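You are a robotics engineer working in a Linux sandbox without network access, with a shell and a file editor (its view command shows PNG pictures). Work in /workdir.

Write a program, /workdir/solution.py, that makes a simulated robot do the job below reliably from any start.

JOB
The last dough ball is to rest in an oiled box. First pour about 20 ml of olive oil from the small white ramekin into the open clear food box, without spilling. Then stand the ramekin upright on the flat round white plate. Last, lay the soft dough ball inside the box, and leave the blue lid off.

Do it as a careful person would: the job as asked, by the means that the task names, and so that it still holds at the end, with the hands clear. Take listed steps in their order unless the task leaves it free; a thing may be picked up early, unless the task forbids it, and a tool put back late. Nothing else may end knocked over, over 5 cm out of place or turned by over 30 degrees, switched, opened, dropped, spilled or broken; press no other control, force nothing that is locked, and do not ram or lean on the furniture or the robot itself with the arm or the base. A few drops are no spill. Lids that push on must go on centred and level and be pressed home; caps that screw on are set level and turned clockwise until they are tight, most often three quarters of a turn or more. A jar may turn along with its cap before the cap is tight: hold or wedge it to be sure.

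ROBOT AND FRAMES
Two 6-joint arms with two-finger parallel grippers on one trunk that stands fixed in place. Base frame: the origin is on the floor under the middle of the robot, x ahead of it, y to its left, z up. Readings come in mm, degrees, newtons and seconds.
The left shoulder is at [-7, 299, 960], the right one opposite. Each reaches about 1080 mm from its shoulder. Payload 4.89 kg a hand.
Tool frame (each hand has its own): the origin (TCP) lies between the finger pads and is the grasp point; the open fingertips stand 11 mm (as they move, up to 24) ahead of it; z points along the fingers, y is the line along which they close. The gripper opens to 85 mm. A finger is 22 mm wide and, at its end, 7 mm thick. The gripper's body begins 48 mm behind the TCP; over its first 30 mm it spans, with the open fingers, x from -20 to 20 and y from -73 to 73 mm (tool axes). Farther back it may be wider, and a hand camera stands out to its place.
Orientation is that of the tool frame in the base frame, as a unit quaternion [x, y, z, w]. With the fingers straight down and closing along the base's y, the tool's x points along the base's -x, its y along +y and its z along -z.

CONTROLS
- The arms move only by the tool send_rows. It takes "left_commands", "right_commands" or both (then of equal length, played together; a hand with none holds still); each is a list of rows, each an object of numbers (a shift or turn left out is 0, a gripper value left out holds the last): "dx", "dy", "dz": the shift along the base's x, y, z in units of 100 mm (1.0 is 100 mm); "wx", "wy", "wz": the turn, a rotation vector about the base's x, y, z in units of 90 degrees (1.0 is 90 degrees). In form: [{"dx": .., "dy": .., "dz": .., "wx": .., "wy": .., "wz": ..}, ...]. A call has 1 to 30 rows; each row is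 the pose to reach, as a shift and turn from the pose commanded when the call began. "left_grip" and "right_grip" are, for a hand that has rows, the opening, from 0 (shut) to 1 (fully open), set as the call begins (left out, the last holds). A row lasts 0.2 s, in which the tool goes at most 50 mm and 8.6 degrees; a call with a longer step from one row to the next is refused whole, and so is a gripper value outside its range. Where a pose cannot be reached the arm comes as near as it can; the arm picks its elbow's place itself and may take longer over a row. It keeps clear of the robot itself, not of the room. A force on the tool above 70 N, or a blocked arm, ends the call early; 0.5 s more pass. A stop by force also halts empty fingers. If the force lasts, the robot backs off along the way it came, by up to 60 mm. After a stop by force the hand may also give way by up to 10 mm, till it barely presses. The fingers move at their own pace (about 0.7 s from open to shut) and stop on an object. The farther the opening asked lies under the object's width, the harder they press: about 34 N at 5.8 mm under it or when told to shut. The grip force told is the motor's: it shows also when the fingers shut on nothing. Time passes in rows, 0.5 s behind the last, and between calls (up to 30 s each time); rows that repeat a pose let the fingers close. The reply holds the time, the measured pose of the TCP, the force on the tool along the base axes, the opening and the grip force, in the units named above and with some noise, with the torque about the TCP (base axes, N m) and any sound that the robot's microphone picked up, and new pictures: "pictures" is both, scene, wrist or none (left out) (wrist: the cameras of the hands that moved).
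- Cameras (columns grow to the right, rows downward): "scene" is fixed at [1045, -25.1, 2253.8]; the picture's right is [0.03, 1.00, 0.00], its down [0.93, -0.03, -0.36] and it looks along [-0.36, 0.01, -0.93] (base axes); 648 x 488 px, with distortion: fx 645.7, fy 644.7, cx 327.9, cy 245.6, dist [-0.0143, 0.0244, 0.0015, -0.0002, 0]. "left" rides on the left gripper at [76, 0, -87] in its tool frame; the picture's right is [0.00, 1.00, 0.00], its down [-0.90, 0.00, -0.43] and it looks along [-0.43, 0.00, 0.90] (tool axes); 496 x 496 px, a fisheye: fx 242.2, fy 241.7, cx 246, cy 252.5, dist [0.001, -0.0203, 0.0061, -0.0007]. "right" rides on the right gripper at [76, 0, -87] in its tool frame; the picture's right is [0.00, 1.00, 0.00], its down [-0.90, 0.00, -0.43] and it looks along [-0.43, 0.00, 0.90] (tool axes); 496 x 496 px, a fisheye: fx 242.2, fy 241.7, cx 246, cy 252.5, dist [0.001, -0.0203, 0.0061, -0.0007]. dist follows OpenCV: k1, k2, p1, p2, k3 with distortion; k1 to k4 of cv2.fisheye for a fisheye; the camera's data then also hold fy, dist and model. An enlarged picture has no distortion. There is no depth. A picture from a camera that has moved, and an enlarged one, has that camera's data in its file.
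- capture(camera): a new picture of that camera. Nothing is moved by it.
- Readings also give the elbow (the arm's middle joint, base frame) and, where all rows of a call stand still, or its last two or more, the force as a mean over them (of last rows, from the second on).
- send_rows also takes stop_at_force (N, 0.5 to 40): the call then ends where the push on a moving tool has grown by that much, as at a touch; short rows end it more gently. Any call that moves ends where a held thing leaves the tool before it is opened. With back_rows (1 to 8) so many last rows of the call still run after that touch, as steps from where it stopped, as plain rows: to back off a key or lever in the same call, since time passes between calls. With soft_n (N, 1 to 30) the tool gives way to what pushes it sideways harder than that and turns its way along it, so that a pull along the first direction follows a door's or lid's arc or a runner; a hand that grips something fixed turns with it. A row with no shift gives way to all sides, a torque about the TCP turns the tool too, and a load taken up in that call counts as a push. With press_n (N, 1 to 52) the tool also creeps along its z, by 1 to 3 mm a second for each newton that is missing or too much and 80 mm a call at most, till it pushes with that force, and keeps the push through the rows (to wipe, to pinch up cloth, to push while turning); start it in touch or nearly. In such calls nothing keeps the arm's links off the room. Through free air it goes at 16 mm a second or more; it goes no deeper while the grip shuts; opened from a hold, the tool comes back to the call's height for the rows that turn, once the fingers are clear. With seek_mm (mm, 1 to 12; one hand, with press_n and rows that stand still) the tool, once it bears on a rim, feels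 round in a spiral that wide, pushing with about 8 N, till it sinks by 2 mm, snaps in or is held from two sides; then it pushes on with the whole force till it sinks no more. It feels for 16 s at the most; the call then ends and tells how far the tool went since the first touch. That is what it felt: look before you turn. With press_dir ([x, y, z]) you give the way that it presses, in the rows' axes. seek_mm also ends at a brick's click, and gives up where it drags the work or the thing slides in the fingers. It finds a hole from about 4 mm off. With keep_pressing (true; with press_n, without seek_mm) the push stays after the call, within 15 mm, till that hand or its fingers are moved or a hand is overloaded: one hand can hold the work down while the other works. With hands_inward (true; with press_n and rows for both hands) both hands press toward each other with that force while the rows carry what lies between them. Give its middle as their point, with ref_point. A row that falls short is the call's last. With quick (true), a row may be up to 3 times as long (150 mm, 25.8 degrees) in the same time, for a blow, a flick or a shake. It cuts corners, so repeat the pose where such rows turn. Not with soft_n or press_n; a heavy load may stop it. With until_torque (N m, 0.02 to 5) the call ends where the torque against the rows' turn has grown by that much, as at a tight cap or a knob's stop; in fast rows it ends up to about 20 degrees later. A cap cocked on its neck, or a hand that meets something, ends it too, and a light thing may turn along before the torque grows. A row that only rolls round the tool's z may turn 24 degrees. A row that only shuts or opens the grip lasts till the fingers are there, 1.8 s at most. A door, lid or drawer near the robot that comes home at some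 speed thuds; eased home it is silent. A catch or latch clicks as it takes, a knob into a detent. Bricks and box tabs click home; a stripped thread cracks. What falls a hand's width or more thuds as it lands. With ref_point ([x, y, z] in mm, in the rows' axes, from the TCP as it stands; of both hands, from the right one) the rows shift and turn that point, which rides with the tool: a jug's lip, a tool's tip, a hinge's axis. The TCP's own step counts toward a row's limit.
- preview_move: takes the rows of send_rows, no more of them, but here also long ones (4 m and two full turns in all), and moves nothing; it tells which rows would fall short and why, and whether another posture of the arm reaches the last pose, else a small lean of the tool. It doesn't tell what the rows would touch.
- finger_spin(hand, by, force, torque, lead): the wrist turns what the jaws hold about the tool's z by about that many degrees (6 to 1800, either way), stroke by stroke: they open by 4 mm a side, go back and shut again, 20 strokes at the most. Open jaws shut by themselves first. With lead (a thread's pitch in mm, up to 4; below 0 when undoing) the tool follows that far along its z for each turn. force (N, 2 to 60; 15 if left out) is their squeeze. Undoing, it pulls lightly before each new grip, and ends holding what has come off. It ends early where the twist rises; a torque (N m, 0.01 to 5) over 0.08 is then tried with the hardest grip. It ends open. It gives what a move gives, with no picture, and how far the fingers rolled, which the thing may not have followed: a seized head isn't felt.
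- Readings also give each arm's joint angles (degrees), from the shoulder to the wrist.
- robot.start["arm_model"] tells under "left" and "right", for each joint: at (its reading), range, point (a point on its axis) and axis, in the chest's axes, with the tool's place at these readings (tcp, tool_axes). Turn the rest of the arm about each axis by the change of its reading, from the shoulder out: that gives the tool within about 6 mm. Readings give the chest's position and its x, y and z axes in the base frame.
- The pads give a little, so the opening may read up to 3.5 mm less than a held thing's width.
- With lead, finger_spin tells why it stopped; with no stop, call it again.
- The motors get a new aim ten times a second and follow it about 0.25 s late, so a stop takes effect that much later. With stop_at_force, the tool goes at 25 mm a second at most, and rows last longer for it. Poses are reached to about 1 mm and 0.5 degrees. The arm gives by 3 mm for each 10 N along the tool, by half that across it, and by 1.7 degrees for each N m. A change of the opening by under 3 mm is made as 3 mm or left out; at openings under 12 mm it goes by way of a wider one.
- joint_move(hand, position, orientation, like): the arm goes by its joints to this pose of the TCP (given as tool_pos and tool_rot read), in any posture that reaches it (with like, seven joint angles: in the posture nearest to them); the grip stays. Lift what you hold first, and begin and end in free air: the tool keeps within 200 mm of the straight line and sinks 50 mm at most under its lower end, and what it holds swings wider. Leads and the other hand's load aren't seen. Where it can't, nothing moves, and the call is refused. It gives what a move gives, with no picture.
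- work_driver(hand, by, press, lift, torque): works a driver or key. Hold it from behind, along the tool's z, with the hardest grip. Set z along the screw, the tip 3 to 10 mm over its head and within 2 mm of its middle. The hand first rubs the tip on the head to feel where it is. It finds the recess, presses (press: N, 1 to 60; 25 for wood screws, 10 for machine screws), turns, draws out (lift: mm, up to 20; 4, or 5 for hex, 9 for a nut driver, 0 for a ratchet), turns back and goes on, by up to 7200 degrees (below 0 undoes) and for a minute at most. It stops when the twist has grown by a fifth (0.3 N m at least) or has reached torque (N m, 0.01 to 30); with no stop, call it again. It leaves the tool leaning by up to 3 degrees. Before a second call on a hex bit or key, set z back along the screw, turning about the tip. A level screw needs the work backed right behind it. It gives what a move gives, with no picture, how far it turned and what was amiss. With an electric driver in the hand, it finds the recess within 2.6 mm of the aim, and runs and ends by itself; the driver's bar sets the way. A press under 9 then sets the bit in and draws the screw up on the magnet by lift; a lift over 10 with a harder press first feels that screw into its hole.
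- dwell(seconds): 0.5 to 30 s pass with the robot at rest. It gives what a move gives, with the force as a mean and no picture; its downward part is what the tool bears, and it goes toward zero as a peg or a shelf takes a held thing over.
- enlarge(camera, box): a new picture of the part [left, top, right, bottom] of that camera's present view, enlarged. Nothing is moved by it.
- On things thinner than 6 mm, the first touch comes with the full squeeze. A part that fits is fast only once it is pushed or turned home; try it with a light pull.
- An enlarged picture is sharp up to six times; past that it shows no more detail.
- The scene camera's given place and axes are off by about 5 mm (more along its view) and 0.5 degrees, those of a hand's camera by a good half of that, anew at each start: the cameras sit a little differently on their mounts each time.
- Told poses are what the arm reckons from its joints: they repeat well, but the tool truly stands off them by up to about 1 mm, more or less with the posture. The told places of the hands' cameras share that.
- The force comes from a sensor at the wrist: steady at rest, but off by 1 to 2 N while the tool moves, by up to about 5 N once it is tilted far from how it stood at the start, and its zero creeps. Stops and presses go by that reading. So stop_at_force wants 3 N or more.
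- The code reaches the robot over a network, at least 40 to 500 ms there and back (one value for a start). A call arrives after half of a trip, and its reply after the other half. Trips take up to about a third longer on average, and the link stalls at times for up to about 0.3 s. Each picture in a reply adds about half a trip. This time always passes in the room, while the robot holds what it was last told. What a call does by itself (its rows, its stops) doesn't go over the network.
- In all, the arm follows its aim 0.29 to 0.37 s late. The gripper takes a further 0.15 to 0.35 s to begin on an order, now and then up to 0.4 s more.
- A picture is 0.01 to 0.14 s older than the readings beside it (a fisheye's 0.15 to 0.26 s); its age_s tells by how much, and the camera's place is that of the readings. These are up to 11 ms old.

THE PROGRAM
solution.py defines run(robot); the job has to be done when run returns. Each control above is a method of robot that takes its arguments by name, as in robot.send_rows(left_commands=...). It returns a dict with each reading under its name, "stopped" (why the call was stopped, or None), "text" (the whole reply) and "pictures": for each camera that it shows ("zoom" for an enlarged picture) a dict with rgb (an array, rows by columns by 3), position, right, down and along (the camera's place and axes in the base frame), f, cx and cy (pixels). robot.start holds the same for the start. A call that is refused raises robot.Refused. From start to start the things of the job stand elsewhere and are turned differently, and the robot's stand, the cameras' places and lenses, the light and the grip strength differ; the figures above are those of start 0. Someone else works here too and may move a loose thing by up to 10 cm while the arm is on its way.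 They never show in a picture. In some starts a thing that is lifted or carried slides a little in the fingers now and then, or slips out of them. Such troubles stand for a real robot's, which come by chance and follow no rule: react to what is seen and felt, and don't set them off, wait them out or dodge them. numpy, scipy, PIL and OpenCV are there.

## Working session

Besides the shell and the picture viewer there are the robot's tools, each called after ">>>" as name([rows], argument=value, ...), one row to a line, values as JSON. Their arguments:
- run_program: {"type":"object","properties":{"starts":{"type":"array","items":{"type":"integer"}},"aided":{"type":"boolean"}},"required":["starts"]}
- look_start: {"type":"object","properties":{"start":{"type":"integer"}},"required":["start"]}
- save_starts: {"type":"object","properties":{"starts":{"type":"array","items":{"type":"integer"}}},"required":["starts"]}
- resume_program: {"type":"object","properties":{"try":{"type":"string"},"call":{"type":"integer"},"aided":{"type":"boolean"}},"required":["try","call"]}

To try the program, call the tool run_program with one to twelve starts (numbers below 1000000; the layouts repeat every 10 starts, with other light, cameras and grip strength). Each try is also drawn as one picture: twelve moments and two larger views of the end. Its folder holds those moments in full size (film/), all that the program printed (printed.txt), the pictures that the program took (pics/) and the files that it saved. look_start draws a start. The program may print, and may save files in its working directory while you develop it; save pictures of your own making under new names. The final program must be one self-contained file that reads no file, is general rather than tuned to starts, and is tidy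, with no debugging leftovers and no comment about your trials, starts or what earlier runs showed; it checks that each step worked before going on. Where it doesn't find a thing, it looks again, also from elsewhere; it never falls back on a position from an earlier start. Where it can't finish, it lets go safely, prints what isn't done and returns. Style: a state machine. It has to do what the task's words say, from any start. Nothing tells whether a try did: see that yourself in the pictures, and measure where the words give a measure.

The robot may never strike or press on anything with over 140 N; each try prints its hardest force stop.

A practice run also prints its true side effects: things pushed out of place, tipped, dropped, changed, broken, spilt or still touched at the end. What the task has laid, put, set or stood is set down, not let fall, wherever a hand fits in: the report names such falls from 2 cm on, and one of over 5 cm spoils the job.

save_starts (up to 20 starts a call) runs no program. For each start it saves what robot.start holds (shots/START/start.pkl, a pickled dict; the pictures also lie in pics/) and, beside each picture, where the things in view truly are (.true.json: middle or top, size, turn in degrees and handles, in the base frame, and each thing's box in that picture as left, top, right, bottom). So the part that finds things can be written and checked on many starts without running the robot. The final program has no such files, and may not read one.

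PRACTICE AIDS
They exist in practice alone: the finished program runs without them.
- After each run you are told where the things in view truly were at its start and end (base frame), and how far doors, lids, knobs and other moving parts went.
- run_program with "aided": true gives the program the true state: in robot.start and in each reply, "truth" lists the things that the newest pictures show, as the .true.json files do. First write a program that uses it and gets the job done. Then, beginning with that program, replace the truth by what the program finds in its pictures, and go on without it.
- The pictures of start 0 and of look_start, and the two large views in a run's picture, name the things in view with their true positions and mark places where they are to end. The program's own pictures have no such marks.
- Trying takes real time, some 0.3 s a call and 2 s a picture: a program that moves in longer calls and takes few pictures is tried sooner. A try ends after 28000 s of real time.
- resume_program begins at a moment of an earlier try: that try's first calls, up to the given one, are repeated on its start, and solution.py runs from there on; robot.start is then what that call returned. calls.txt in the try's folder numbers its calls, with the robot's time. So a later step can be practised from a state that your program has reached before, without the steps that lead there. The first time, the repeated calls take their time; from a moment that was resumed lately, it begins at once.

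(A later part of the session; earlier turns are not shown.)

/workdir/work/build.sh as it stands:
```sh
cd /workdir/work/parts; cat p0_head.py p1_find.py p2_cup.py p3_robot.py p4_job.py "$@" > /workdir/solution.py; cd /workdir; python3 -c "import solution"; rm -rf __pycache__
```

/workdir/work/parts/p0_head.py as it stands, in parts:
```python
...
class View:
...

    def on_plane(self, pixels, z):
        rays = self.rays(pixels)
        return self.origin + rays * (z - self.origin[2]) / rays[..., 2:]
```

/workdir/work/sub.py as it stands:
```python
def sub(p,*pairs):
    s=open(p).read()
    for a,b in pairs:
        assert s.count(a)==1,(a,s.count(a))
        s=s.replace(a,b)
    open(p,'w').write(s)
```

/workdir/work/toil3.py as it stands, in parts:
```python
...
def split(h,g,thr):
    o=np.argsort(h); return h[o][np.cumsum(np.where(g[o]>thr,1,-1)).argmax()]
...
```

```bash
cd /workdir/work && cat > /tmp/e.py <<'E'
import sys; sys.path.insert(0,'/workdir/work')
from sub import sub
sub('/workdir/work/parts/p0_head.py',
('''
    def on_plane(self, pixels, z):
        rays = self.rays(pixels)
        return self.origin + rays * (z - self.origin[2]) / rays[..., 2:]
''',''))
E
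python3 /tmp/e.py; sh build.sh; cd /workdir; wc -l work/parts/p*.py; sed -n '316p;641p;940p' solution.py; sed -n '/^def oil_volume/,/^# -.*the robot/p' solution.py; sed -n '/def read_oil/,/the plate/p' solution.py; md5sum solution.py
```

```text
  172 work/parts/p0_head.py
  146 work/parts/p1_find.py
  173 work/parts/p2_cup.py
  189 work/parts/p3_robot.py
  524 work/parts/p4_job.py
 1204 total
    for found in match(rim, fields, lambda yaw: terms, [0.0], near, reach, 8):
        shift, twist = goal.pos - self.aim.pos, (goal.rot * self.aim.rot.inv()).as_rotvec(degrees=True)
    def grip_pose(self, lip_heading, above=0.0):
def oil_volume(tilt, level):
    """Oil in the tilted ramekin with its surface `level` above the middle of the floor."""
    x = (np.arange(200) + 0.5) / 100 * POOL_RADIUS - POOL_RADIUS
    depth = (level + x * np.sin(np.radians(tilt))) / np.cos(np.radians(tilt))
    return float((np.maximum(depth, 0) * 2 * np.sqrt(POOL_RADIUS ** 2 - x * x)).sum() * POOL_RADIUS / 1e5)


def tilt_to_keep(volume):
    """The tilt at which the ramekin keeps this much oil and lets the rest run over its lip."""
    tilts = np.arange(88.0, -1, -1)
    lip_levels = LIP_HEIGHT * np.cos(np.radians(tilts)) - LIP_RADIUS * np.sin(np.radians(tilts))
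    return float(np.interp(volume, list(map(oil_volume, tilts, lip_levels)), tilts))


def shoreline(height, wet):
    """The height that best parts the wet pixels below it from the dry ones above it."""
    order = np.argsort(height)
    return height[order][np.cumsum(np.where(wet[order], 1, -1)).argmax()]


def oil_level(height, green, white):
    """The height at which the oil's tint sets in on a surface; None unless it shows wet and dry."""
    if len(height) < 600:
        return None
    level = shoreline(height, green > white + 0.09)
    dry = (height > level + 1) & (height < level + 5)
    if min(dry.sum(), (height < level).sum()) < 200:
        return None
    near = np.abs(height - level) < 4
    return shoreline(height[near], green[near] > np.median(green[dry]) + 0.04)


def oil_readings(view, cup):
    """The oil in the tilted ramekin, read off its edge on the floor and on the wall where they show."""
    pixels = np.stack(np.meshgrid(*(np.arange(n) for n in view.size)), -1).reshape(-1, 2)
    rays = view.rays(pixels)
    eye = view.origin - cup.rim
    eye_up, ray_up = eye @ cup.axis, rays @ cup.axis
    eye_flat, ray_flat = eye - eye_up * cup.axis, rays - np.outer(ray_up, cup.axis)

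    def radius_at(height):
        return np.linalg.norm(eye_flat + ray_flat * ((height - eye_up) / ray_up)[:, None], axis=1)

    a, b, c = (ray_flat ** 2).sum(1), ray_flat @ eye_flat, eye_flat @ eye_flat - CUP_BORE ** 2
    to_wall = (np.sqrt(np.maximum(b * b - a * c, 0)) - b) / a
    to_floor = (CUP_FLOOR - eye_up) / ray_up
    hits = view.origin + rays * np.minimum(to_wall, to_floor)[:, None]
    height = hits[:, 2] - (cup.rim + CUP_FLOOR * cup.axis)[2]
    depth = (hits - cup.rim) @ cup.axis

    green = blur(view.log[..., 1] - view.log[..., 2], 1.0).ravel()
    clear = off_gripper(view).ravel()
    seen = clear & (radius_at(-3.0) < CUP_BORE - 1)
    white = np.median(green[(np.abs(radius_at(-1.0) - CUP_WALL_RADIUS) < 1) & clear])
    floor = seen & (radius_at(CUP_FLOOR) < CUP_BORE - 3)
    wall = seen & (depth > CUP_FLOOR + 3) & (depth < CUP_STEP)
    levels = [oil_level(height[part], green[part], white) for part in (floor, wall)]
    return [oil_volume(angle_between(cup.axis, UP), level) for level in levels if level is not None]


# ---------------------------------------------------------------- the robot
    def read_oil(self):
        """The oil in the ramekin, tipped a little but well short of running over, once two readings agree."""
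        rough = self.oil_left
        if rough is None:
            rough = max(oil_readings(self.look_in_hand(), self.cup_now()), default=0.0)
        first_tilt, readings = np.clip(tilt_to_keep(rough) - 12, 0, GAUGE_TILT), []
        for tilt in first_tilt + np.array([0, 0, 4, 7]):
            self.tip(tilt, 20)
            self.cell.wait(1.5)
            readings = (readings + oil_readings(self.look_in_hand(), self.cup_now()))[-2:]
            if len(readings) == 2 and np.ptp(readings) < 5.5:
                return float(np.mean(readings))
        raise Setback('the oil in the ramekin cannot be gauged')

    def gauge_oil(self):
        self.oil_left = self.read_oil()
        if self.oil_at_first is None:
            self.oil_at_first = self.oil_left
        if self.oil_at_first - self.oil_left < OIL_WANTED - OIL_SHORT_AT_MOST:
            return self.pour
        self.to_do.remove(POUR)
        self.tip(0, 12)
        return self.stand_ramekin

    def pour(self):
        """One stroke, aimed a little shy. A later one allows for how far the last one missed."""
        tilt = tilt_to_keep(self.oil_at_first - OIL_WANTED + 0.7)
        if self.stroke:
            reached = angle_between(self.stroke.to_base(self.held).axis, UP)
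            tilt += np.clip(reached - tilt_to_keep(self.oil_left), -3, 5)
        brink = tilt_to_keep(self.oil_left) - 5
        if self.things.inside_box(self.lip_place(brink)[0]) < 15:
            raise Unfinished('the box is too far away to pour into')
        if not self.left.reaches(*map(self.pour_pose, np.linspace(brink, tilt, 4))):
            raise Setback('the arm cannot tip the ramekin that far')
        self.tip(brink, 12)
        self.check_hold()
        if self.box_moved():
            self.tip(0, 12)
            return self.carry_to_box
        self.tip(tilt, 4)
        self.cell.wait(4.5)
        self.stroke = self.left.pose
        return self.gauge_oil

    # ------------------------------------------------------------ the plate
283caafba2551d75af353f27481b4648  solution.py
```

>>> run_program(starts=[100,101,102,103,104,105,106,107,108,109,110,111])

```text
start 100: the program ran to its end; ended at 242 s after 144 calls; force stops 0; side effects: none; picture: runs/033_start100/film.png
truly, at the start (base frame, mm): oil ramekin middle [679.0, 12.0, 923.0], turned 70.0 degrees; food box middle [607.0, -184.0, 934.0], turned -2.0 degrees; side plate middle [650.0, 230.0, 910.0], turned -90.0 degrees; dough ball middle [885.0, -229.0, 917.0]
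truly, at the end (base frame, mm): oil ramekin middle [652.0, 230.0, 929.0], turned 69.0 degrees; food box middle [607.0, -184.0, 934.0], turned -2.0 degrees; side plate middle [650.0, 230.0, 910.0], turned -90.0 degrees; dough ball middle [609.0, -184.0, 923.0]; lid middle [650.0, -450.0, 918.0], turned -90.0 degrees
truly, parts that move: kitchen scale tare button slides from 0 (shut) to 2 (open) mm: -0 at the start, -0 to -0 on the way, -0 at the end
Oil poured: 19.7 of 38.0 ml.
All done.

start 101: the program ran to its end; ended at 229 s after 153 calls; force stops 0; side effects: none; picture: runs/033_start101/film.png
truly, at the start (base frame, mm): oil ramekin middle [590.0, 100.0, 923.0], turned -90.0 degrees; food box middle [535.0, -72.0, 934.0], turned 77.0 degrees; side plate middle [563.0, 269.0, 910.0], turned -83.0 degrees; dough ball middle [835.0, -179.0, 917.0]; basil sprig middle [762.0, 413.0, 997.0], turned -111.0 degrees; basil sprig middle [720.0, 476.0, 989.0], turned -85.0 degrees; lid middle [600.0, -400.0, 918.0], turned -90.0 degrees; basil sprig middle [753.0, 504.0, 999.0], turned -103.0 degrees; basil sprig middle [827.0, 444.0, 986.0], turned -92.0 degrees; serving spoon middle [881.0, 299.0, 955.0], turned -87.0 degrees
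truly, at the end (base frame, mm): oil ramekin middle [567.0, 267.0, 929.0], turned -83.0 degrees; food box middle [535.0, -72.0, 934.0], turned 76.0 degrees; side plate middle [563.0, 269.0, 910.0], turned -83.0 degrees; dough ball middle [538.0, -71.0, 923.0]; lid middle [600.0, -400.0, 918.0], turned -90.0 degrees; basil sprig middle [720.0, 476.0, 989.0], turned -85.0 degrees; basil sprig middle [762.0, 413.0, 997.0], turned -111.0 degrees; basil sprig middle [753.0, 504.0, 999.0], turned -103.0 degrees
truly, parts that move: kitchen scale tare button slides from 0 (shut) to 2 (open) mm: -0 at the start, -0 to -0 on the way, -0 at the end
Oil poured: 19.0 of 39.3 ml.
All done.

start 102: the program ran to its end; ended at 207 s after 146 calls; force stops 0; side effects: none; picture: runs/033_start102/film.png
truly, at the start (base frame, mm): oil ramekin middle [666.0, 70.0, 923.0], turned -66.0 degrees; food box middle [653.0, -129.0, 934.0], turned -33.0 degrees; side plate middle [645.0, 308.0, 910.0], turned -90.0 degrees; dough ball middle [935.0, -229.0, 917.0]
truly, at the end (base frame, mm): oil ramekin middle [642.0, 309.0, 929.0], turned -61.0 degrees; food box middle [653.0, -129.0, 934.0], turned -33.0 degrees; side plate middle [645.0, 308.0, 910.0], turned -90.0 degrees; dough ball middle [653.0, -127.0, 924.0]
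truly, parts that move: kitchen scale tare button slides from 0 (shut) to 2 (open) mm: -0 at the start, -0 to -0 on the way, -0 at the end
Oil poured: 19.7 of 38.3 ml.
All done.

start 103: the program ran to its end; ended at 210 s after 146 calls; force stops 0; side effects: none; picture: runs/033_start103/film.png
truly, at the start (base frame, mm): oil ramekin middle [736.0, 69.0, 923.0], turned 163.0 degrees; food box middle [686.0, -149.0, 934.0], turned 82.0 degrees; side plate middle [632.0, 326.0, 910.0], turned 87.0 degrees; dough ball middle [935.0, -279.0, 917.0]
truly, at the end (base frame, mm): oil ramekin middle [634.0, 326.0, 929.0], turned 152.0 degrees; food box middle [688.0, -147.0, 934.0], turned 82.0 degrees; side plate middle [632.0, 326.0, 910.0], turned 87.0 degrees; dough ball middle [690.0, -147.0, 921.0]
truly, parts that move: kitchen scale tare button slides from 0 (shut) to 2 (open) mm: -0 at the start, -0 to -0 on the way, -0 at the end
Oil poured: 20.0 of 38.7 ml.
All done.

start 104: the program ran to its end; ended at 210 s after 146 calls; force stops 0; side effects: none; picture: runs/033_start104/film.png
truly, at the start (base frame, mm): oil ramekin middle [682.0, 78.0, 923.0], turned 179.0 degrees; food box middle [591.0, -130.0, 934.0], turned -54.0 degrees; side plate middle [580.0, 417.0, 910.0], turned 174.0 degrees; dough ball middle [885.0, -179.0, 917.0]
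truly, at the end (base frame, mm): oil ramekin middle [582.0, 414.0, 929.0], turned 173.0 degrees; food box middle [593.0, -131.0, 934.0], turned -54.0 degrees; side plate middle [580.0, 417.0, 910.0], turned 174.0 degrees; dough ball middle [594.0, -130.0, 920.0]; lid middle [650.0, -400.0, 918.0], turned -90.0 degrees
truly, parts that move: kitchen scale tare button slides from 0 (shut) to 2 (open) mm: -0 at the start, -0 to -0 on the way, -0 at the end
Oil poured: 19.7 of 38.6 ml.
All done.

start 105: the program ran to its end; ended at 221 s after 154 calls; force stops 0; side effects: none; picture: runs/033_start105/film.png
truly, at the start (base frame, mm): oil ramekin middle [715.0, 61.0, 923.0], turned -57.0 degrees; food box middle [641.0, -173.0, 934.0], turned 168.0 degrees; side plate middle [641.0, 320.0, 910.0], turned 6.0 degrees; dough ball middle [935.0, -179.0, 917.0]
truly, at the end (base frame, mm): oil ramekin middle [641.0, 322.0, 929.0], turned -57.0 degrees; food box middle [641.0, -173.0, 934.0], turned 168.0 degrees; side plate middle [641.0, 320.0, 910.0], turned 6.0 degrees; dough ball middle [644.0, -173.0, 921.0]
truly, parts that move: kitchen scale tare button slides from 0 (shut) to 2 (open) mm: -0 at the start, -0 to -0 on the way, -0 at the end
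Oil poured: 20.7 of 37.9 ml.
All done.

start 106: the program ran to its end; ended at 212 s after 144 calls; force stops 0; side effects: none; picture: runs/033_start106/film.png
truly, at the start (base frame, mm): oil ramekin middle [642.0, -6.0, 923.0], turned 94.0 degrees; food box middle [639.0, -205.0, 934.0], turned 79.0 degrees; side plate middle [607.0, 240.0, 910.0], turned 89.0 degrees; dough ball middle [885.0, -229.0, 917.0]; lid middle [650.0, -450.0, 918.0], turned -90.0 degrees
truly, at the end (base frame, mm): oil ramekin middle [608.0, 241.0, 929.0], turned 92.0 degrees; food box middle [640.0, -205.0, 934.0], turned 79.0 degrees; side plate middle [607.0, 240.0, 910.0], turned 89.0 degrees; dough ball middle [643.0, -203.0, 921.0]; lid middle [650.0, -450.0, 918.0], turned -90.0 degrees
truly, parts that move: kitchen scale tare button slides from 0 (shut) to 2 (open) mm: -0 at the start, -0 to -0 on the way, -0 at the end
Oil poured: 19.1 of 39.0 ml.
All done.

start 107: the program ran to its end; ended at 217 s after 143 calls; force stops 0; side effects: none; picture: runs/033_start107/film.png
truly, at the start (base frame, mm): oil ramekin middle [615.0, -43.0, 923.0], turned 78.0 degrees; food box middle [547.0, -254.0, 934.0], turned 10.0 degrees; side plate middle [527.0, 199.0, 910.0], turned 96.0 degrees; dough ball middle [835.0, -279.0, 917.0]; lid middle [600.0, -500.0, 918.0], turned -90.0 degrees
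truly, at the end (base frame, mm): oil ramekin middle [531.0, 201.0, 929.0], turned 70.0 degrees; food box middle [547.0, -254.0, 934.0], turned 10.0 degrees; side plate middle [527.0, 199.0, 910.0], turned 96.0 degrees; dough ball middle [549.0, -253.0, 922.0]; basil sprig middle [720.0, 376.0, 989.0], turned -85.0 degrees; lid middle [600.0, -500.0, 918.0], turned -90.0 degrees; basil sprig middle [753.0, 404.0, 999.0], turned -103.0 degrees; basil sprig middle [762.0, 313.0, 997.0], turned -111.0 degrees
truly, parts that move: kitchen scale tare button slides from 0 (shut) to 2 (open) mm: -0 at the start, -0 to -0 on the way, -0 at the end
Oil poured: 19.4 of 38.6 ml.
All done.

start 108: the program ran to its end; ended at 234 s after 143 calls; force stops 0; side effects: none; picture: runs/033_start108/film.png
truly, at the start (base frame, mm): oil ramekin middle [547.0, 222.0, 923.0], turned -145.0 degrees; food box middle [527.0, -105.0, 934.0], turned -96.0 degrees; side plate middle [524.0, 447.0, 910.0], turned 93.0 degrees; dough ball middle [835.0, -179.0, 917.0]; basil sprig middle [762.0, 413.0, 997.0], turned -111.0 degrees; basil sprig middle [720.0, 476.0, 989.0], turned -85.0 degrees; basil sprig middle [753.0, 504.0, 999.0], turned -103.0 degrees
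truly, at the end (base frame, mm): oil ramekin middle [522.0, 445.0, 929.0], turned -143.0 degrees; food box middle [527.0, -105.0, 934.0], turned -96.0 degrees; side plate middle [524.0, 447.0, 910.0], turned 93.0 degrees; dough ball middle [526.0, -102.0, 922.0]; lid middle [600.0, -400.0, 918.0], turned -90.0 degrees; basil sprig middle [720.0, 476.0, 989.0], turned -85.0 degrees; basil sprig middle [762.0, 413.0, 997.0], turned -111.0 degrees; basil sprig middle [753.0, 504.0, 999.0], turned -103.0 degrees
truly, parts that move: kitchen scale tare button slides from 0 (shut) to 2 (open) mm: -0 at the start, -0 to -0 on the way, -0 at the end
Oil poured: 20.6 of 38.3 ml.
All done.

start 109: the program ran to its end; ended at 222 s after 144 calls; force stops 0; side effects: none; picture: runs/033_start109/film.png
truly, at the start (base frame, mm): oil ramekin middle [676.0, -26.0, 923.0], turned 159.0 degrees; food box middle [609.0, -253.0, 934.0], turned 49.0 degrees; side plate middle [650.0, 180.0, 910.0], turned -90.0 degrees; dough ball middle [885.0, -279.0, 917.0]
truly, at the end (base frame, mm): oil ramekin middle [649.0, 180.0, 929.0], turned 157.0 degrees; food box middle [609.0, -253.0, 934.0], turned 49.0 degrees; side plate middle [650.0, 180.0, 910.0], turned -90.0 degrees; dough ball middle [608.0, -251.0, 921.0]; lid middle [650.0, -500.0, 918.0], turned -90.0 degrees
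truly, parts that move: kitchen scale tare button slides from 0 (shut) to 2 (open) mm: -0 at the start, -0 to -0 on the way, -0 at the end
Oil poured: 20.1 of 37.8 ml.
All done.

start 110: the program ran to its end; ended at 230 s after 154 calls; force stops 0; side effects: none; picture: runs/033_start110/film.png
truly, at the start (base frame, mm): oil ramekin middle [679.0, 12.0, 923.0], turned 70.0 degrees; food box middle [607.0, -184.0, 934.0], turned -2.0 degrees; side plate middle [650.0, 230.0, 910.0], turned -90.0 degrees; dough ball middle [885.0, -229.0, 917.0]
truly, at the end (base frame, mm): oil ramekin middle [654.0, 233.0, 929.0], turned 70.0 degrees; food box middle [608.0, -184.0, 934.0], turned -2.0 degrees; side plate middle [650.0, 230.0, 910.0], turned -90.0 degrees; dough ball middle [612.0, -183.0, 921.0]; lid middle [650.0, -450.0, 918.0], turned -90.0 degrees
truly, parts that move: kitchen scale tare button slides from 0 (shut) to 2 (open) mm: -0 at the start, -0 to -0 on the way, -0 at the end
Oil poured: 19.9 of 39.8 ml.
All done.

start 111: the program ran to its end; ended at 217 s after 143 calls; force stops 0; side effects: none; picture: runs/033_start111/film.png
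truly, at the start (base frame, mm): oil ramekin middle [590.0, 100.0, 923.0], turned -90.0 degrees; food box middle [535.0, -72.0, 934.0], turned 76.0 degrees; side plate middle [563.0, 269.0, 910.0], turned -83.0 degrees; dough ball middle [835.0, -179.0, 917.0]; lid middle [600.0, -400.0, 918.0], turned -90.0 degrees; basil sprig middle [762.0, 413.0, 997.0], turned -111.0 degrees; basil sprig middle [720.0, 476.0, 989.0], turned -85.0 degrees; basil sprig middle [753.0, 504.0, 999.0], turned -103.0 degrees; basil sprig middle [827.0, 443.0, 986.0], turned -92.0 degrees
truly, at the end (base frame, mm): oil ramekin middle [564.0, 270.0, 929.0], turned -90.0 degrees; food box middle [535.0, -72.0, 934.0], turned 76.0 degrees; side plate middle [563.0, 269.0, 910.0], turned -83.0 degrees; dough ball middle [535.0, -71.0, 921.0]; lid middle [600.0, -400.0, 918.0], turned -90.0 degrees; basil sprig middle [720.0, 476.0, 989.0], turned -85.0 degrees; basil sprig middle [762.0, 413.0, 997.0], turned -111.0 degrees; basil sprig middle [753.0, 504.0, 999.0], turned -103.0 degrees
Oil poured: 19.9 of 38.8 ml.
All done.
```

View /workdir/runs/033_start103/film.png

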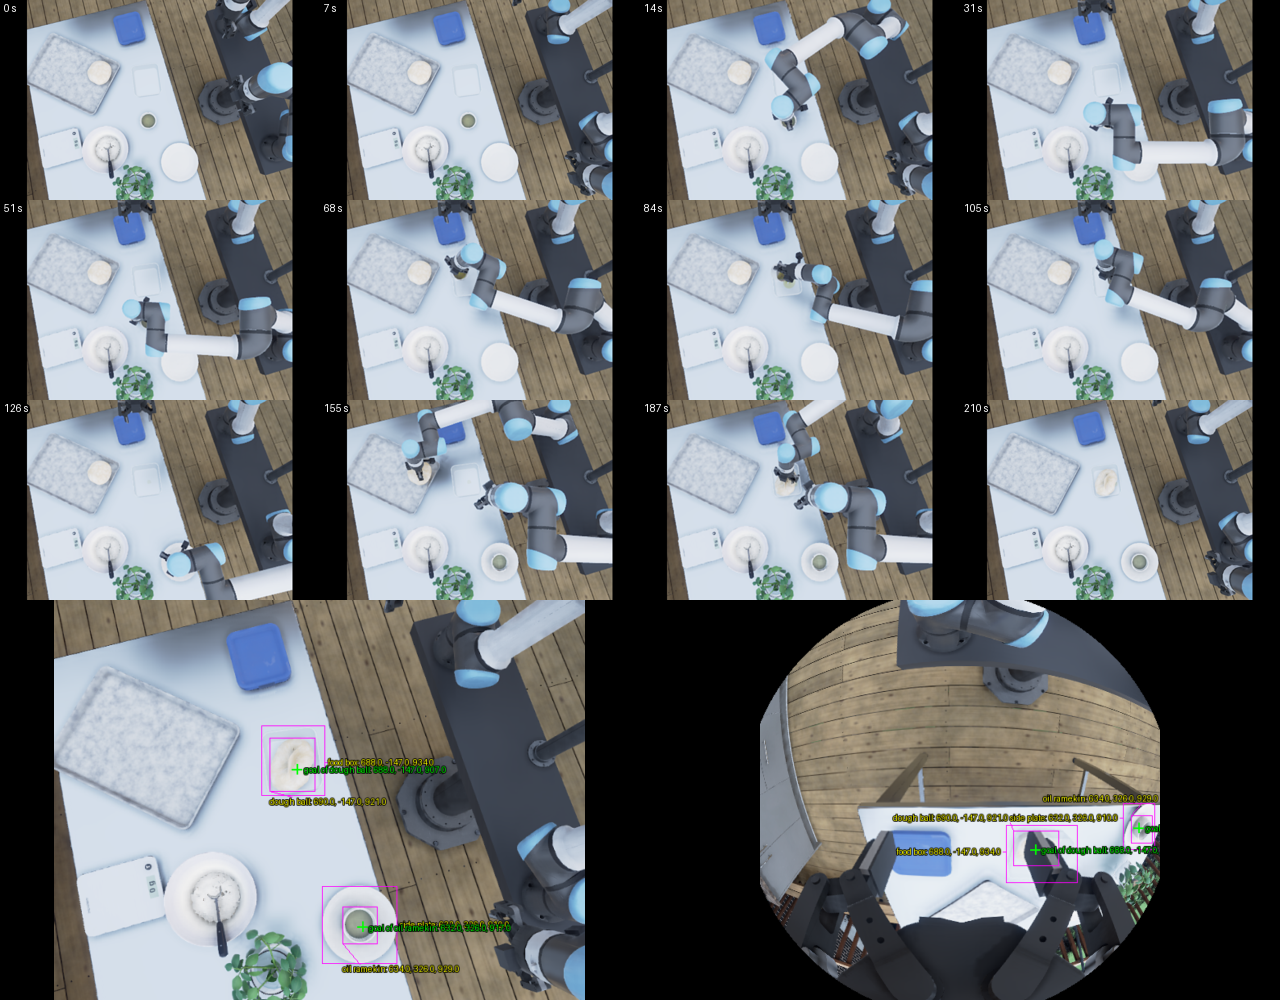

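```bash
cd /workdir && ls runs/033_start103 runs/033_start103/film; python3 -c "
from PIL import Image; import glob
for f in sorted(glob.glob('runs/033_start103/film/*'))[-3:]: print(f,Image.open(f).size)
print(Image.open('runs/033_start103/film.png').size)"; for s in 101 105 110 111; do echo $s $(awk '{print $NF}' runs/033_start$s/calls.txt | sort | uniq -c | tr '\n' ' '); done
```

```text
runs/033_start103:
calls.txt
film
film.png
pics
printed.txt
solution.py

runs/033_start103/film:
00_0s.png
01_7s.png
02_14s.png
03_31s.png
04_51s.png
05_68s.png
06_84s.png
07_105s.png
08_126s.png
09_155s.png
10_187s.png
11_210s.png
runs/033_start103/film/09_155s.png (640, 400)
runs/033_start103/film/10_187s.png (640, 400)
runs/033_start103/film/11_210s.png (640, 400)
(1280, 1000)
101 6 capture 9 dwell 38 enlarge 40 preview_move 60 send_rows
105 6 capture 7 dwell 40 enlarge 45 preview_move 56 send_rows
110 7 capture 7 dwell 41 enlarge 43 preview_move 56 send_rows
111 5 capture 7 dwell 37 enlarge 40 preview_move 54 send_rows
```

>>> run_program(starts=[1230,4571,7892,10313,25674,38915,51246,73587,90128,314159,562340,871203])

```text
start 1230: the program ran to its end; ended at 213 s after 144 calls; force stops 0; side effects: none; picture: runs/034_start1230/film.png
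truly, at the start (base frame, mm): oil ramekin middle [679.0, 12.0, 923.0], turned 70.0 degrees; food box middle [607.0, -184.0, 934.0], turned -2.0 degrees; side plate middle [650.0, 230.0, 910.0], turned -90.0 degrees; dough ball middle [885.0, -229.0, 917.0]
truly, at the end (base frame, mm): oil ramekin middle [651.0, 226.0, 929.0], turned 63.0 degrees; food box middle [607.0, -184.0, 934.0], turned -2.0 degrees; side plate middle [650.0, 230.0, 910.0], turned -90.0 degrees; dough ball middle [607.0, -186.0, 921.0]; lid middle [650.0, -450.0, 918.0], turned -90.0 degrees
truly, parts that move: kitchen scale tare button slides from 0 (shut) to 2 (open) mm: -0 at the start, -0 to -0 on the way, -0 at the end
Oil poured: 20.1 of 39.3 ml.
All done.

start 4571: the program ran to its end; ended at 224 s after 147 calls; force stops 0; side effects: none; picture: runs/034_start4571/film.png
truly, at the start (base frame, mm): oil ramekin middle [590.0, 100.0, 923.0], turned -90.0 degrees; food box middle [535.0, -72.0, 934.0], turned 76.0 degrees; side plate middle [563.0, 269.0, 910.0], turned -83.0 degrees; dough ball middle [835.0, -179.0, 917.0]; lid middle [600.0, -400.0, 918.0], turned -90.0 degrees
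truly, at the end (base frame, mm): oil ramekin middle [562.0, 268.0, 929.0], turned -93.0 degrees; food box middle [535.0, -72.0, 934.0], turned 76.0 degrees; side plate middle [563.0, 269.0, 910.0], turned -83.0 degrees; dough ball middle [531.0, -67.0, 920.0]; lid middle [600.0, -400.0, 918.0], turned -90.0 degrees; basil sprig middle [720.0, 476.0, 989.0], turned -85.0 degrees; basil sprig middle [762.0, 413.0, 997.0], turned -111.0 degrees; basil sprig middle [753.0, 504.0, 999.0], turned -103.0 degrees
Oil poured: 19.1 of 38.7 ml.
All done.

start 7892: the program ran to its end; ended at 211 s after 145 calls; force stops 0; side effects: none; picture: runs/034_start7892/film.png
truly, at the start (base frame, mm): oil ramekin middle [666.0, 70.0, 923.0], turned -66.0 degrees; food box middle [653.0, -129.0, 934.0], turned -33.0 degrees; side plate middle [645.0, 308.0, 910.0], turned -90.0 degrees; dough ball middle [935.0, -229.0, 917.0]
truly, at the end (base frame, mm): oil ramekin middle [646.0, 308.0, 929.0], turned -71.0 degrees; food box middle [656.0, -130.0, 934.0], turned -33.0 degrees; side plate middle [645.0, 308.0, 910.0], turned -90.0 degrees; dough ball middle [654.0, -133.0, 921.0]
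truly, parts that move: kitchen scale tare button slides from 0 (shut) to 2 (open) mm: -0 at the start, -0 to -0 on the way, -0 at the end
Oil poured: 19.5 of 39.4 ml.
All done.

start 10313: the program ran to its end; ended at 205 s after 146 calls; force stops 0; side effects: none; picture: runs/034_start10313/film.png
truly, at the start (base frame, mm): oil ramekin middle [736.0, 69.0, 923.0], turned 163.0 degrees; food box middle [686.0, -149.0, 934.0], turned 82.0 degrees; side plate middle [632.0, 326.0, 910.0], turned 87.0 degrees; dough ball middle [935.0, -279.0, 917.0]
truly, at the end (base frame, mm): oil ramekin middle [630.0, 331.0, 929.0], turned 167.0 degrees; food box middle [686.0, -149.0, 934.0], turned 82.0 degrees; side plate middle [632.0, 326.0, 910.0], turned 87.0 degrees; dough ball middle [686.0, -143.0, 921.0]
truly, parts that move: kitchen scale tare button slides from 0 (shut) to 2 (open) mm: -0 at the start, -0 to -0 on the way, -0 at the end
Oil poured: 20.8 of 38.3 ml.
All done.

start 25674: the program ran to its end; ended at 211 s after 145 calls; force stops 0; side effects: none; picture: runs/034_start25674/film.png
truly, at the start (base frame, mm): oil ramekin middle [682.0, 78.0, 923.0], turned 179.0 degrees; food box middle [591.0, -130.0, 934.0], turned -54.0 degrees; side plate middle [580.0, 417.0, 910.0], turned 174.0 degrees; dough ball middle [885.0, -179.0, 917.0]
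truly, at the end (base frame, mm): oil ramekin middle [579.0, 419.0, 929.0], turned 176.0 degrees; food box middle [591.0, -130.0, 934.0], turned -54.0 degrees; side plate middle [580.0, 417.0, 910.0], turned 174.0 degrees; dough ball middle [594.0, -127.0, 920.0]; lid middle [650.0, -400.0, 918.0], turned -90.0 degrees
Oil poured: 20.5 of 38.6 ml.
All done.

start 38915: the program ran to its end; ended at 207 s after 145 calls; force stops 0; side effects: none; picture: runs/034_start38915/film.png
truly, at the start (base frame, mm): oil ramekin middle [715.0, 61.0, 923.0], turned -57.0 degrees; food box middle [641.0, -173.0, 934.0], turned 168.0 degrees; side plate middle [641.0, 320.0, 910.0], turned 6.0 degrees; dough ball middle [935.0, -179.0, 917.0]
truly, at the end (base frame, mm): oil ramekin middle [642.0, 322.0, 929.0], turned -57.0 degrees; food box middle [641.0, -173.0, 934.0], turned 168.0 degrees; side plate middle [641.0, 320.0, 910.0], turned 6.0 degrees; dough ball middle [645.0, -171.0, 922.0]
truly, parts that move: kitchen scale tare button slides from 0 (shut) to 2 (open) mm: -0 at the start, -0 to -0 on the way, -0 at the end
Oil poured: 19.5 of 39.3 ml.
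All done.

start 51246: the program ran to its end; ended at 215 s after 144 calls; force stops 0; side effects: none; picture: runs/034_start51246/film.png
truly, at the start (base frame, mm): oil ramekin middle [642.0, -6.0, 923.0], turned 94.0 degrees; food box middle [639.0, -205.0, 934.0], turned 79.0 degrees; side plate middle [607.0, 240.0, 910.0], turned 89.0 degrees; dough ball middle [885.0, -229.0, 917.0]; lid middle [650.0, -450.0, 918.0], turned -90.0 degrees
truly, at the end (base frame, mm): oil ramekin middle [607.0, 241.0, 929.0], turned 94.0 degrees; food box middle [639.0, -205.0, 934.0], turned 79.0 degrees; side plate middle [607.0, 240.0, 910.0], turned 89.0 degrees; dough ball middle [638.0, -204.0, 921.0]; lid middle [650.0, -450.0, 918.0], turned -90.0 degrees
truly, parts that move: kitchen scale tare button slides from 0 (shut) to 2 (open) mm: -0 at the start, -0 to -0 on the way, -0 at the end
Oil poured: 20.8 of 39.2 ml.
All done.

start 73587: the program ran to its end; ended at 286 s after 155 calls; force stops 0; side effects: none; picture: runs/034_start73587/film.png
truly, at the start (base frame, mm): oil ramekin middle [615.0, -43.0, 923.0], turned 78.0 degrees; food box middle [547.0, -254.0, 934.0], turned 10.0 degrees; side plate middle [527.0, 199.0, 910.0], turned 96.0 degrees; dough ball middle [835.0, -279.0, 917.0]; lid middle [600.0, -500.0, 918.0], turned -90.0 degrees
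truly, at the end (base frame, mm): oil ramekin middle [529.0, 199.0, 929.0], turned 71.0 degrees; food box middle [547.0, -254.0, 934.0], turned 10.0 degrees; side plate middle [527.0, 199.0, 910.0], turned 96.0 degrees; dough ball middle [548.0, -254.0, 921.0]; basil sprig middle [720.0, 376.0, 989.0], turned -85.0 degrees; lid middle [600.0, -500.0, 918.0], turned -90.0 degrees; basil sprig middle [753.0, 404.0, 999.0], turned -103.0 degrees; basil sprig middle [762.0, 313.0, 997.0], turned -111.0 degrees
truly, parts that move: kitchen scale tare button slides from 0 (shut) to 2 (open) mm: -0 at the start, -0 to -0 on the way, -0 at the end
Oil poured: 19.6 of 39.9 ml.
All done.

start 90128: the program ran to its end; ended at 214 s after 143 calls; force stops 0; side effects: none; picture: runs/034_start90128/film.png
truly, at the start (base frame, mm): oil ramekin middle [547.0, 222.0, 923.0], turned -145.0 degrees; food box middle [527.0, -105.0, 934.0], turned -96.0 degrees; side plate middle [524.0, 447.0, 910.0], turned 93.0 degrees; dough ball middle [835.0, -179.0, 917.0]; lid middle [600.0, -400.0, 918.0], turned -90.0 degrees
truly, at the end (base frame, mm): oil ramekin middle [525.0, 445.0, 929.0], turned -149.0 degrees; food box middle [527.0, -105.0, 934.0], turned -96.0 degrees; side plate middle [524.0, 447.0, 910.0], turned 93.0 degrees; dough ball middle [530.0, -105.0, 922.0]; lid middle [600.0, -400.0, 918.0], turned -90.0 degrees; basil sprig middle [720.0, 476.0, 989.0], turned -85.0 degrees; basil sprig middle [762.0, 413.0, 997.0], turned -111.0 degrees; basil sprig middle [753.0, 504.0, 999.0], turned -103.0 degrees
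Oil poured: 20.5 of 39.1 ml.
All done.

start 314159: the program ran to its end; ended at 213 s after 146 calls; force stops 0; side effects: none; picture: runs/034_start314159/film.png
truly, at the start (base frame, mm): oil ramekin middle [676.0, -26.0, 923.0], turned 159.0 degrees; food box middle [609.0, -253.0, 934.0], turned 49.0 degrees; side plate middle [650.0, 180.0, 910.0], turned -90.0 degrees; dough ball middle [885.0, -279.0, 917.0]
truly, at the end (base frame, mm): oil ramekin middle [649.0, 178.0, 929.0], turned 153.0 degrees; food box middle [609.0, -253.0, 934.0], turned 49.0 degrees; side plate middle [650.0, 180.0, 910.0], turned -90.0 degrees; dough ball middle [611.0, -254.0, 921.0]; lid middle [650.0, -500.0, 918.0], turned -90.0 degrees
truly, parts that move: kitchen scale tare button slides from 0 (shut) to 2 (open) mm: -0 at the start, -0 to -0 on the way, -0 at the end
Oil poured: 21.4 of 38.3 ml.
All done.

start 562340: the program ran to its end; ended at 235 s after 144 calls; force stops 0; side effects: none; picture: runs/034_start562340/film.png
truly, at the start (base frame, mm): oil ramekin middle [679.0, 12.0, 923.0], turned 70.0 degrees; food box middle [607.0, -184.0, 934.0], turned -2.0 degrees; side plate middle [650.0, 230.0, 910.0], turned -90.0 degrees; dough ball middle [885.0, -229.0, 917.0]
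truly, at the end (base frame, mm): oil ramekin middle [648.0, 232.0, 929.0], turned 73.0 degrees; food box middle [607.0, -184.0, 934.0], turned -2.0 degrees; side plate middle [650.0, 230.0, 910.0], turned -90.0 degrees; dough ball middle [608.0, -184.0, 922.0]; lid middle [650.0, -450.0, 918.0], turned -90.0 degrees
truly, parts that move: kitchen scale tare button slides from 0 (shut) to 2 (open) mm: -0 at the start, -0 to -0 on the way, -0 at the end
Oil poured: 20.1 of 39.7 ml.
All done.

start 871203: the program ran to its end; ended at 247 s after 186 calls; force stops 0; side effects: none; picture: runs/034_start871203/film.png
truly, at the start (base frame, mm): oil ramekin middle [736.0, 69.0, 923.0], turned 163.0 degrees; food box middle [686.0, -149.0, 934.0], turned 82.0 degrees; side plate middle [632.0, 326.0, 910.0], turned 87.0 degrees; dough ball middle [935.0, -279.0, 917.0]
truly, at the end (base frame, mm): oil ramekin middle [631.0, 330.0, 929.0], turned 165.0 degrees; food box middle [686.0, -149.0, 934.0], turned 82.0 degrees; side plate middle [632.0, 326.0, 910.0], turned 87.0 degrees; dough ball middle [687.0, -143.0, 924.0]
truly, parts that move: kitchen scale tare button slides from 0 (shut) to 2 (open) mm: -0 at the start, -0 to -0 on the way, -0 at the end
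Oil poured: 20.6 of 38.3 ml.
All done.
```

```bash
cd /workdir && awk '{printf "%s:%s ", $1, substr($NF,1,4)}' runs/034_start871203/calls.txt | fold -w 220; echo; head -3 runs/034_start871203/calls.txt; python3 - <<'E'
from PIL import Image, ImageDraw; import glob
ds=sorted(glob.glob('/workdir/runs/033_*'))+sorted(glob.glob('/workdir/runs/034_*'))
W=Image.new('RGB',(6*300,4*300))
for i,d in enumerate(ds):
    f=sorted(glob.glob(d+'/pics/*.png'),key=lambda f:int(f.split('/')[-1].split('_')[0]))[-1]
    im=Image.open(f).convert('RGB').resize((300,300)); ImageDraw.Draw(im).text((4,4),d.split('start')[-1],fill='red'); W.paste(im,(i%6*300,i//6*300))
W.save('/tmp/ends.png')
E
```

```text
1:prev 2:send 3:prev 4:send 5:capt 6:enla 7:capt 8:enla 9:capt 10:enla 11:capt 12:enla 13:prev 14:prev 15:send 16:enla 17:prev 18:send 19:enla 20:prev 21:send 22:enla 23:prev 24:send 25:enla 26:prev 27:send 28:enla 29:pr
ev 30:send 31:enla 32:prev 33:send 34:enla 35:prev 36:send 37:enla 38:prev 39:prev 40:send 41:enla 42:prev 43:send 44:enla 45:send 46:send 47:enla 48:prev 49:send 50:enla 51:prev 52:send 53:enla 54:enla 55:prev 56:send 5
7:enla 58:enla 59:enla 60:send 61:send 62:dwel 63:enla 64:prev 65:send 66:send 67:enla 68:enla 69:send 70:send 71:enla 72:enla 73:prev 74:send 75:enla 76:enla 77:enla 78:send 79:send 80:dwel 81:enla 82:prev 83:send 84:se
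nd 85:enla 86:enla 87:send 88:send 89:send 90:dwel 91:send 92:send 93:dwel 94:enla 95:send 96:send 97:enla 98:prev 99:prev 100:send 101:enla 102:enla 103:prev 104:send 105:enla 106:send 107:send 108:prev 109:send 110:pre
v 111:prev 112:send 113:send 114:enla 115:prev 116:send 117:enla 118:prev 119:send 120:enla 121:prev 122:send 123:enla 124:prev 125:send 126:enla 127:prev 128:send 129:enla 130:prev 131:send 132:enla 133:prev 134:prev 13
5:prev 136:send 137:enla 138:prev 139:send 140:capt 141:dwel 142:send 143:send 144:prev 145:prev 146:prev 147:send 148:dwel 149:prev 150:send 151:enla 152:prev 153:prev 154:send 155:enla 156:enla 157:prev 158:send 159:en
la 160:prev 161:send 162:enla 163:dwel 164:prev 165:send 166:send 167:send 168:send 169:dwel 170:prev 171:send 172:prev 173:prev 174:send 175:send 176:enla 177:prev 178:send 179:enla 180:prev 181:send 182:enla 183:prev 1
84:send 185:prev 186:send 
1 0.1 s preview_move
2 2.8 s send_rows
3 2.8 s preview_move
```

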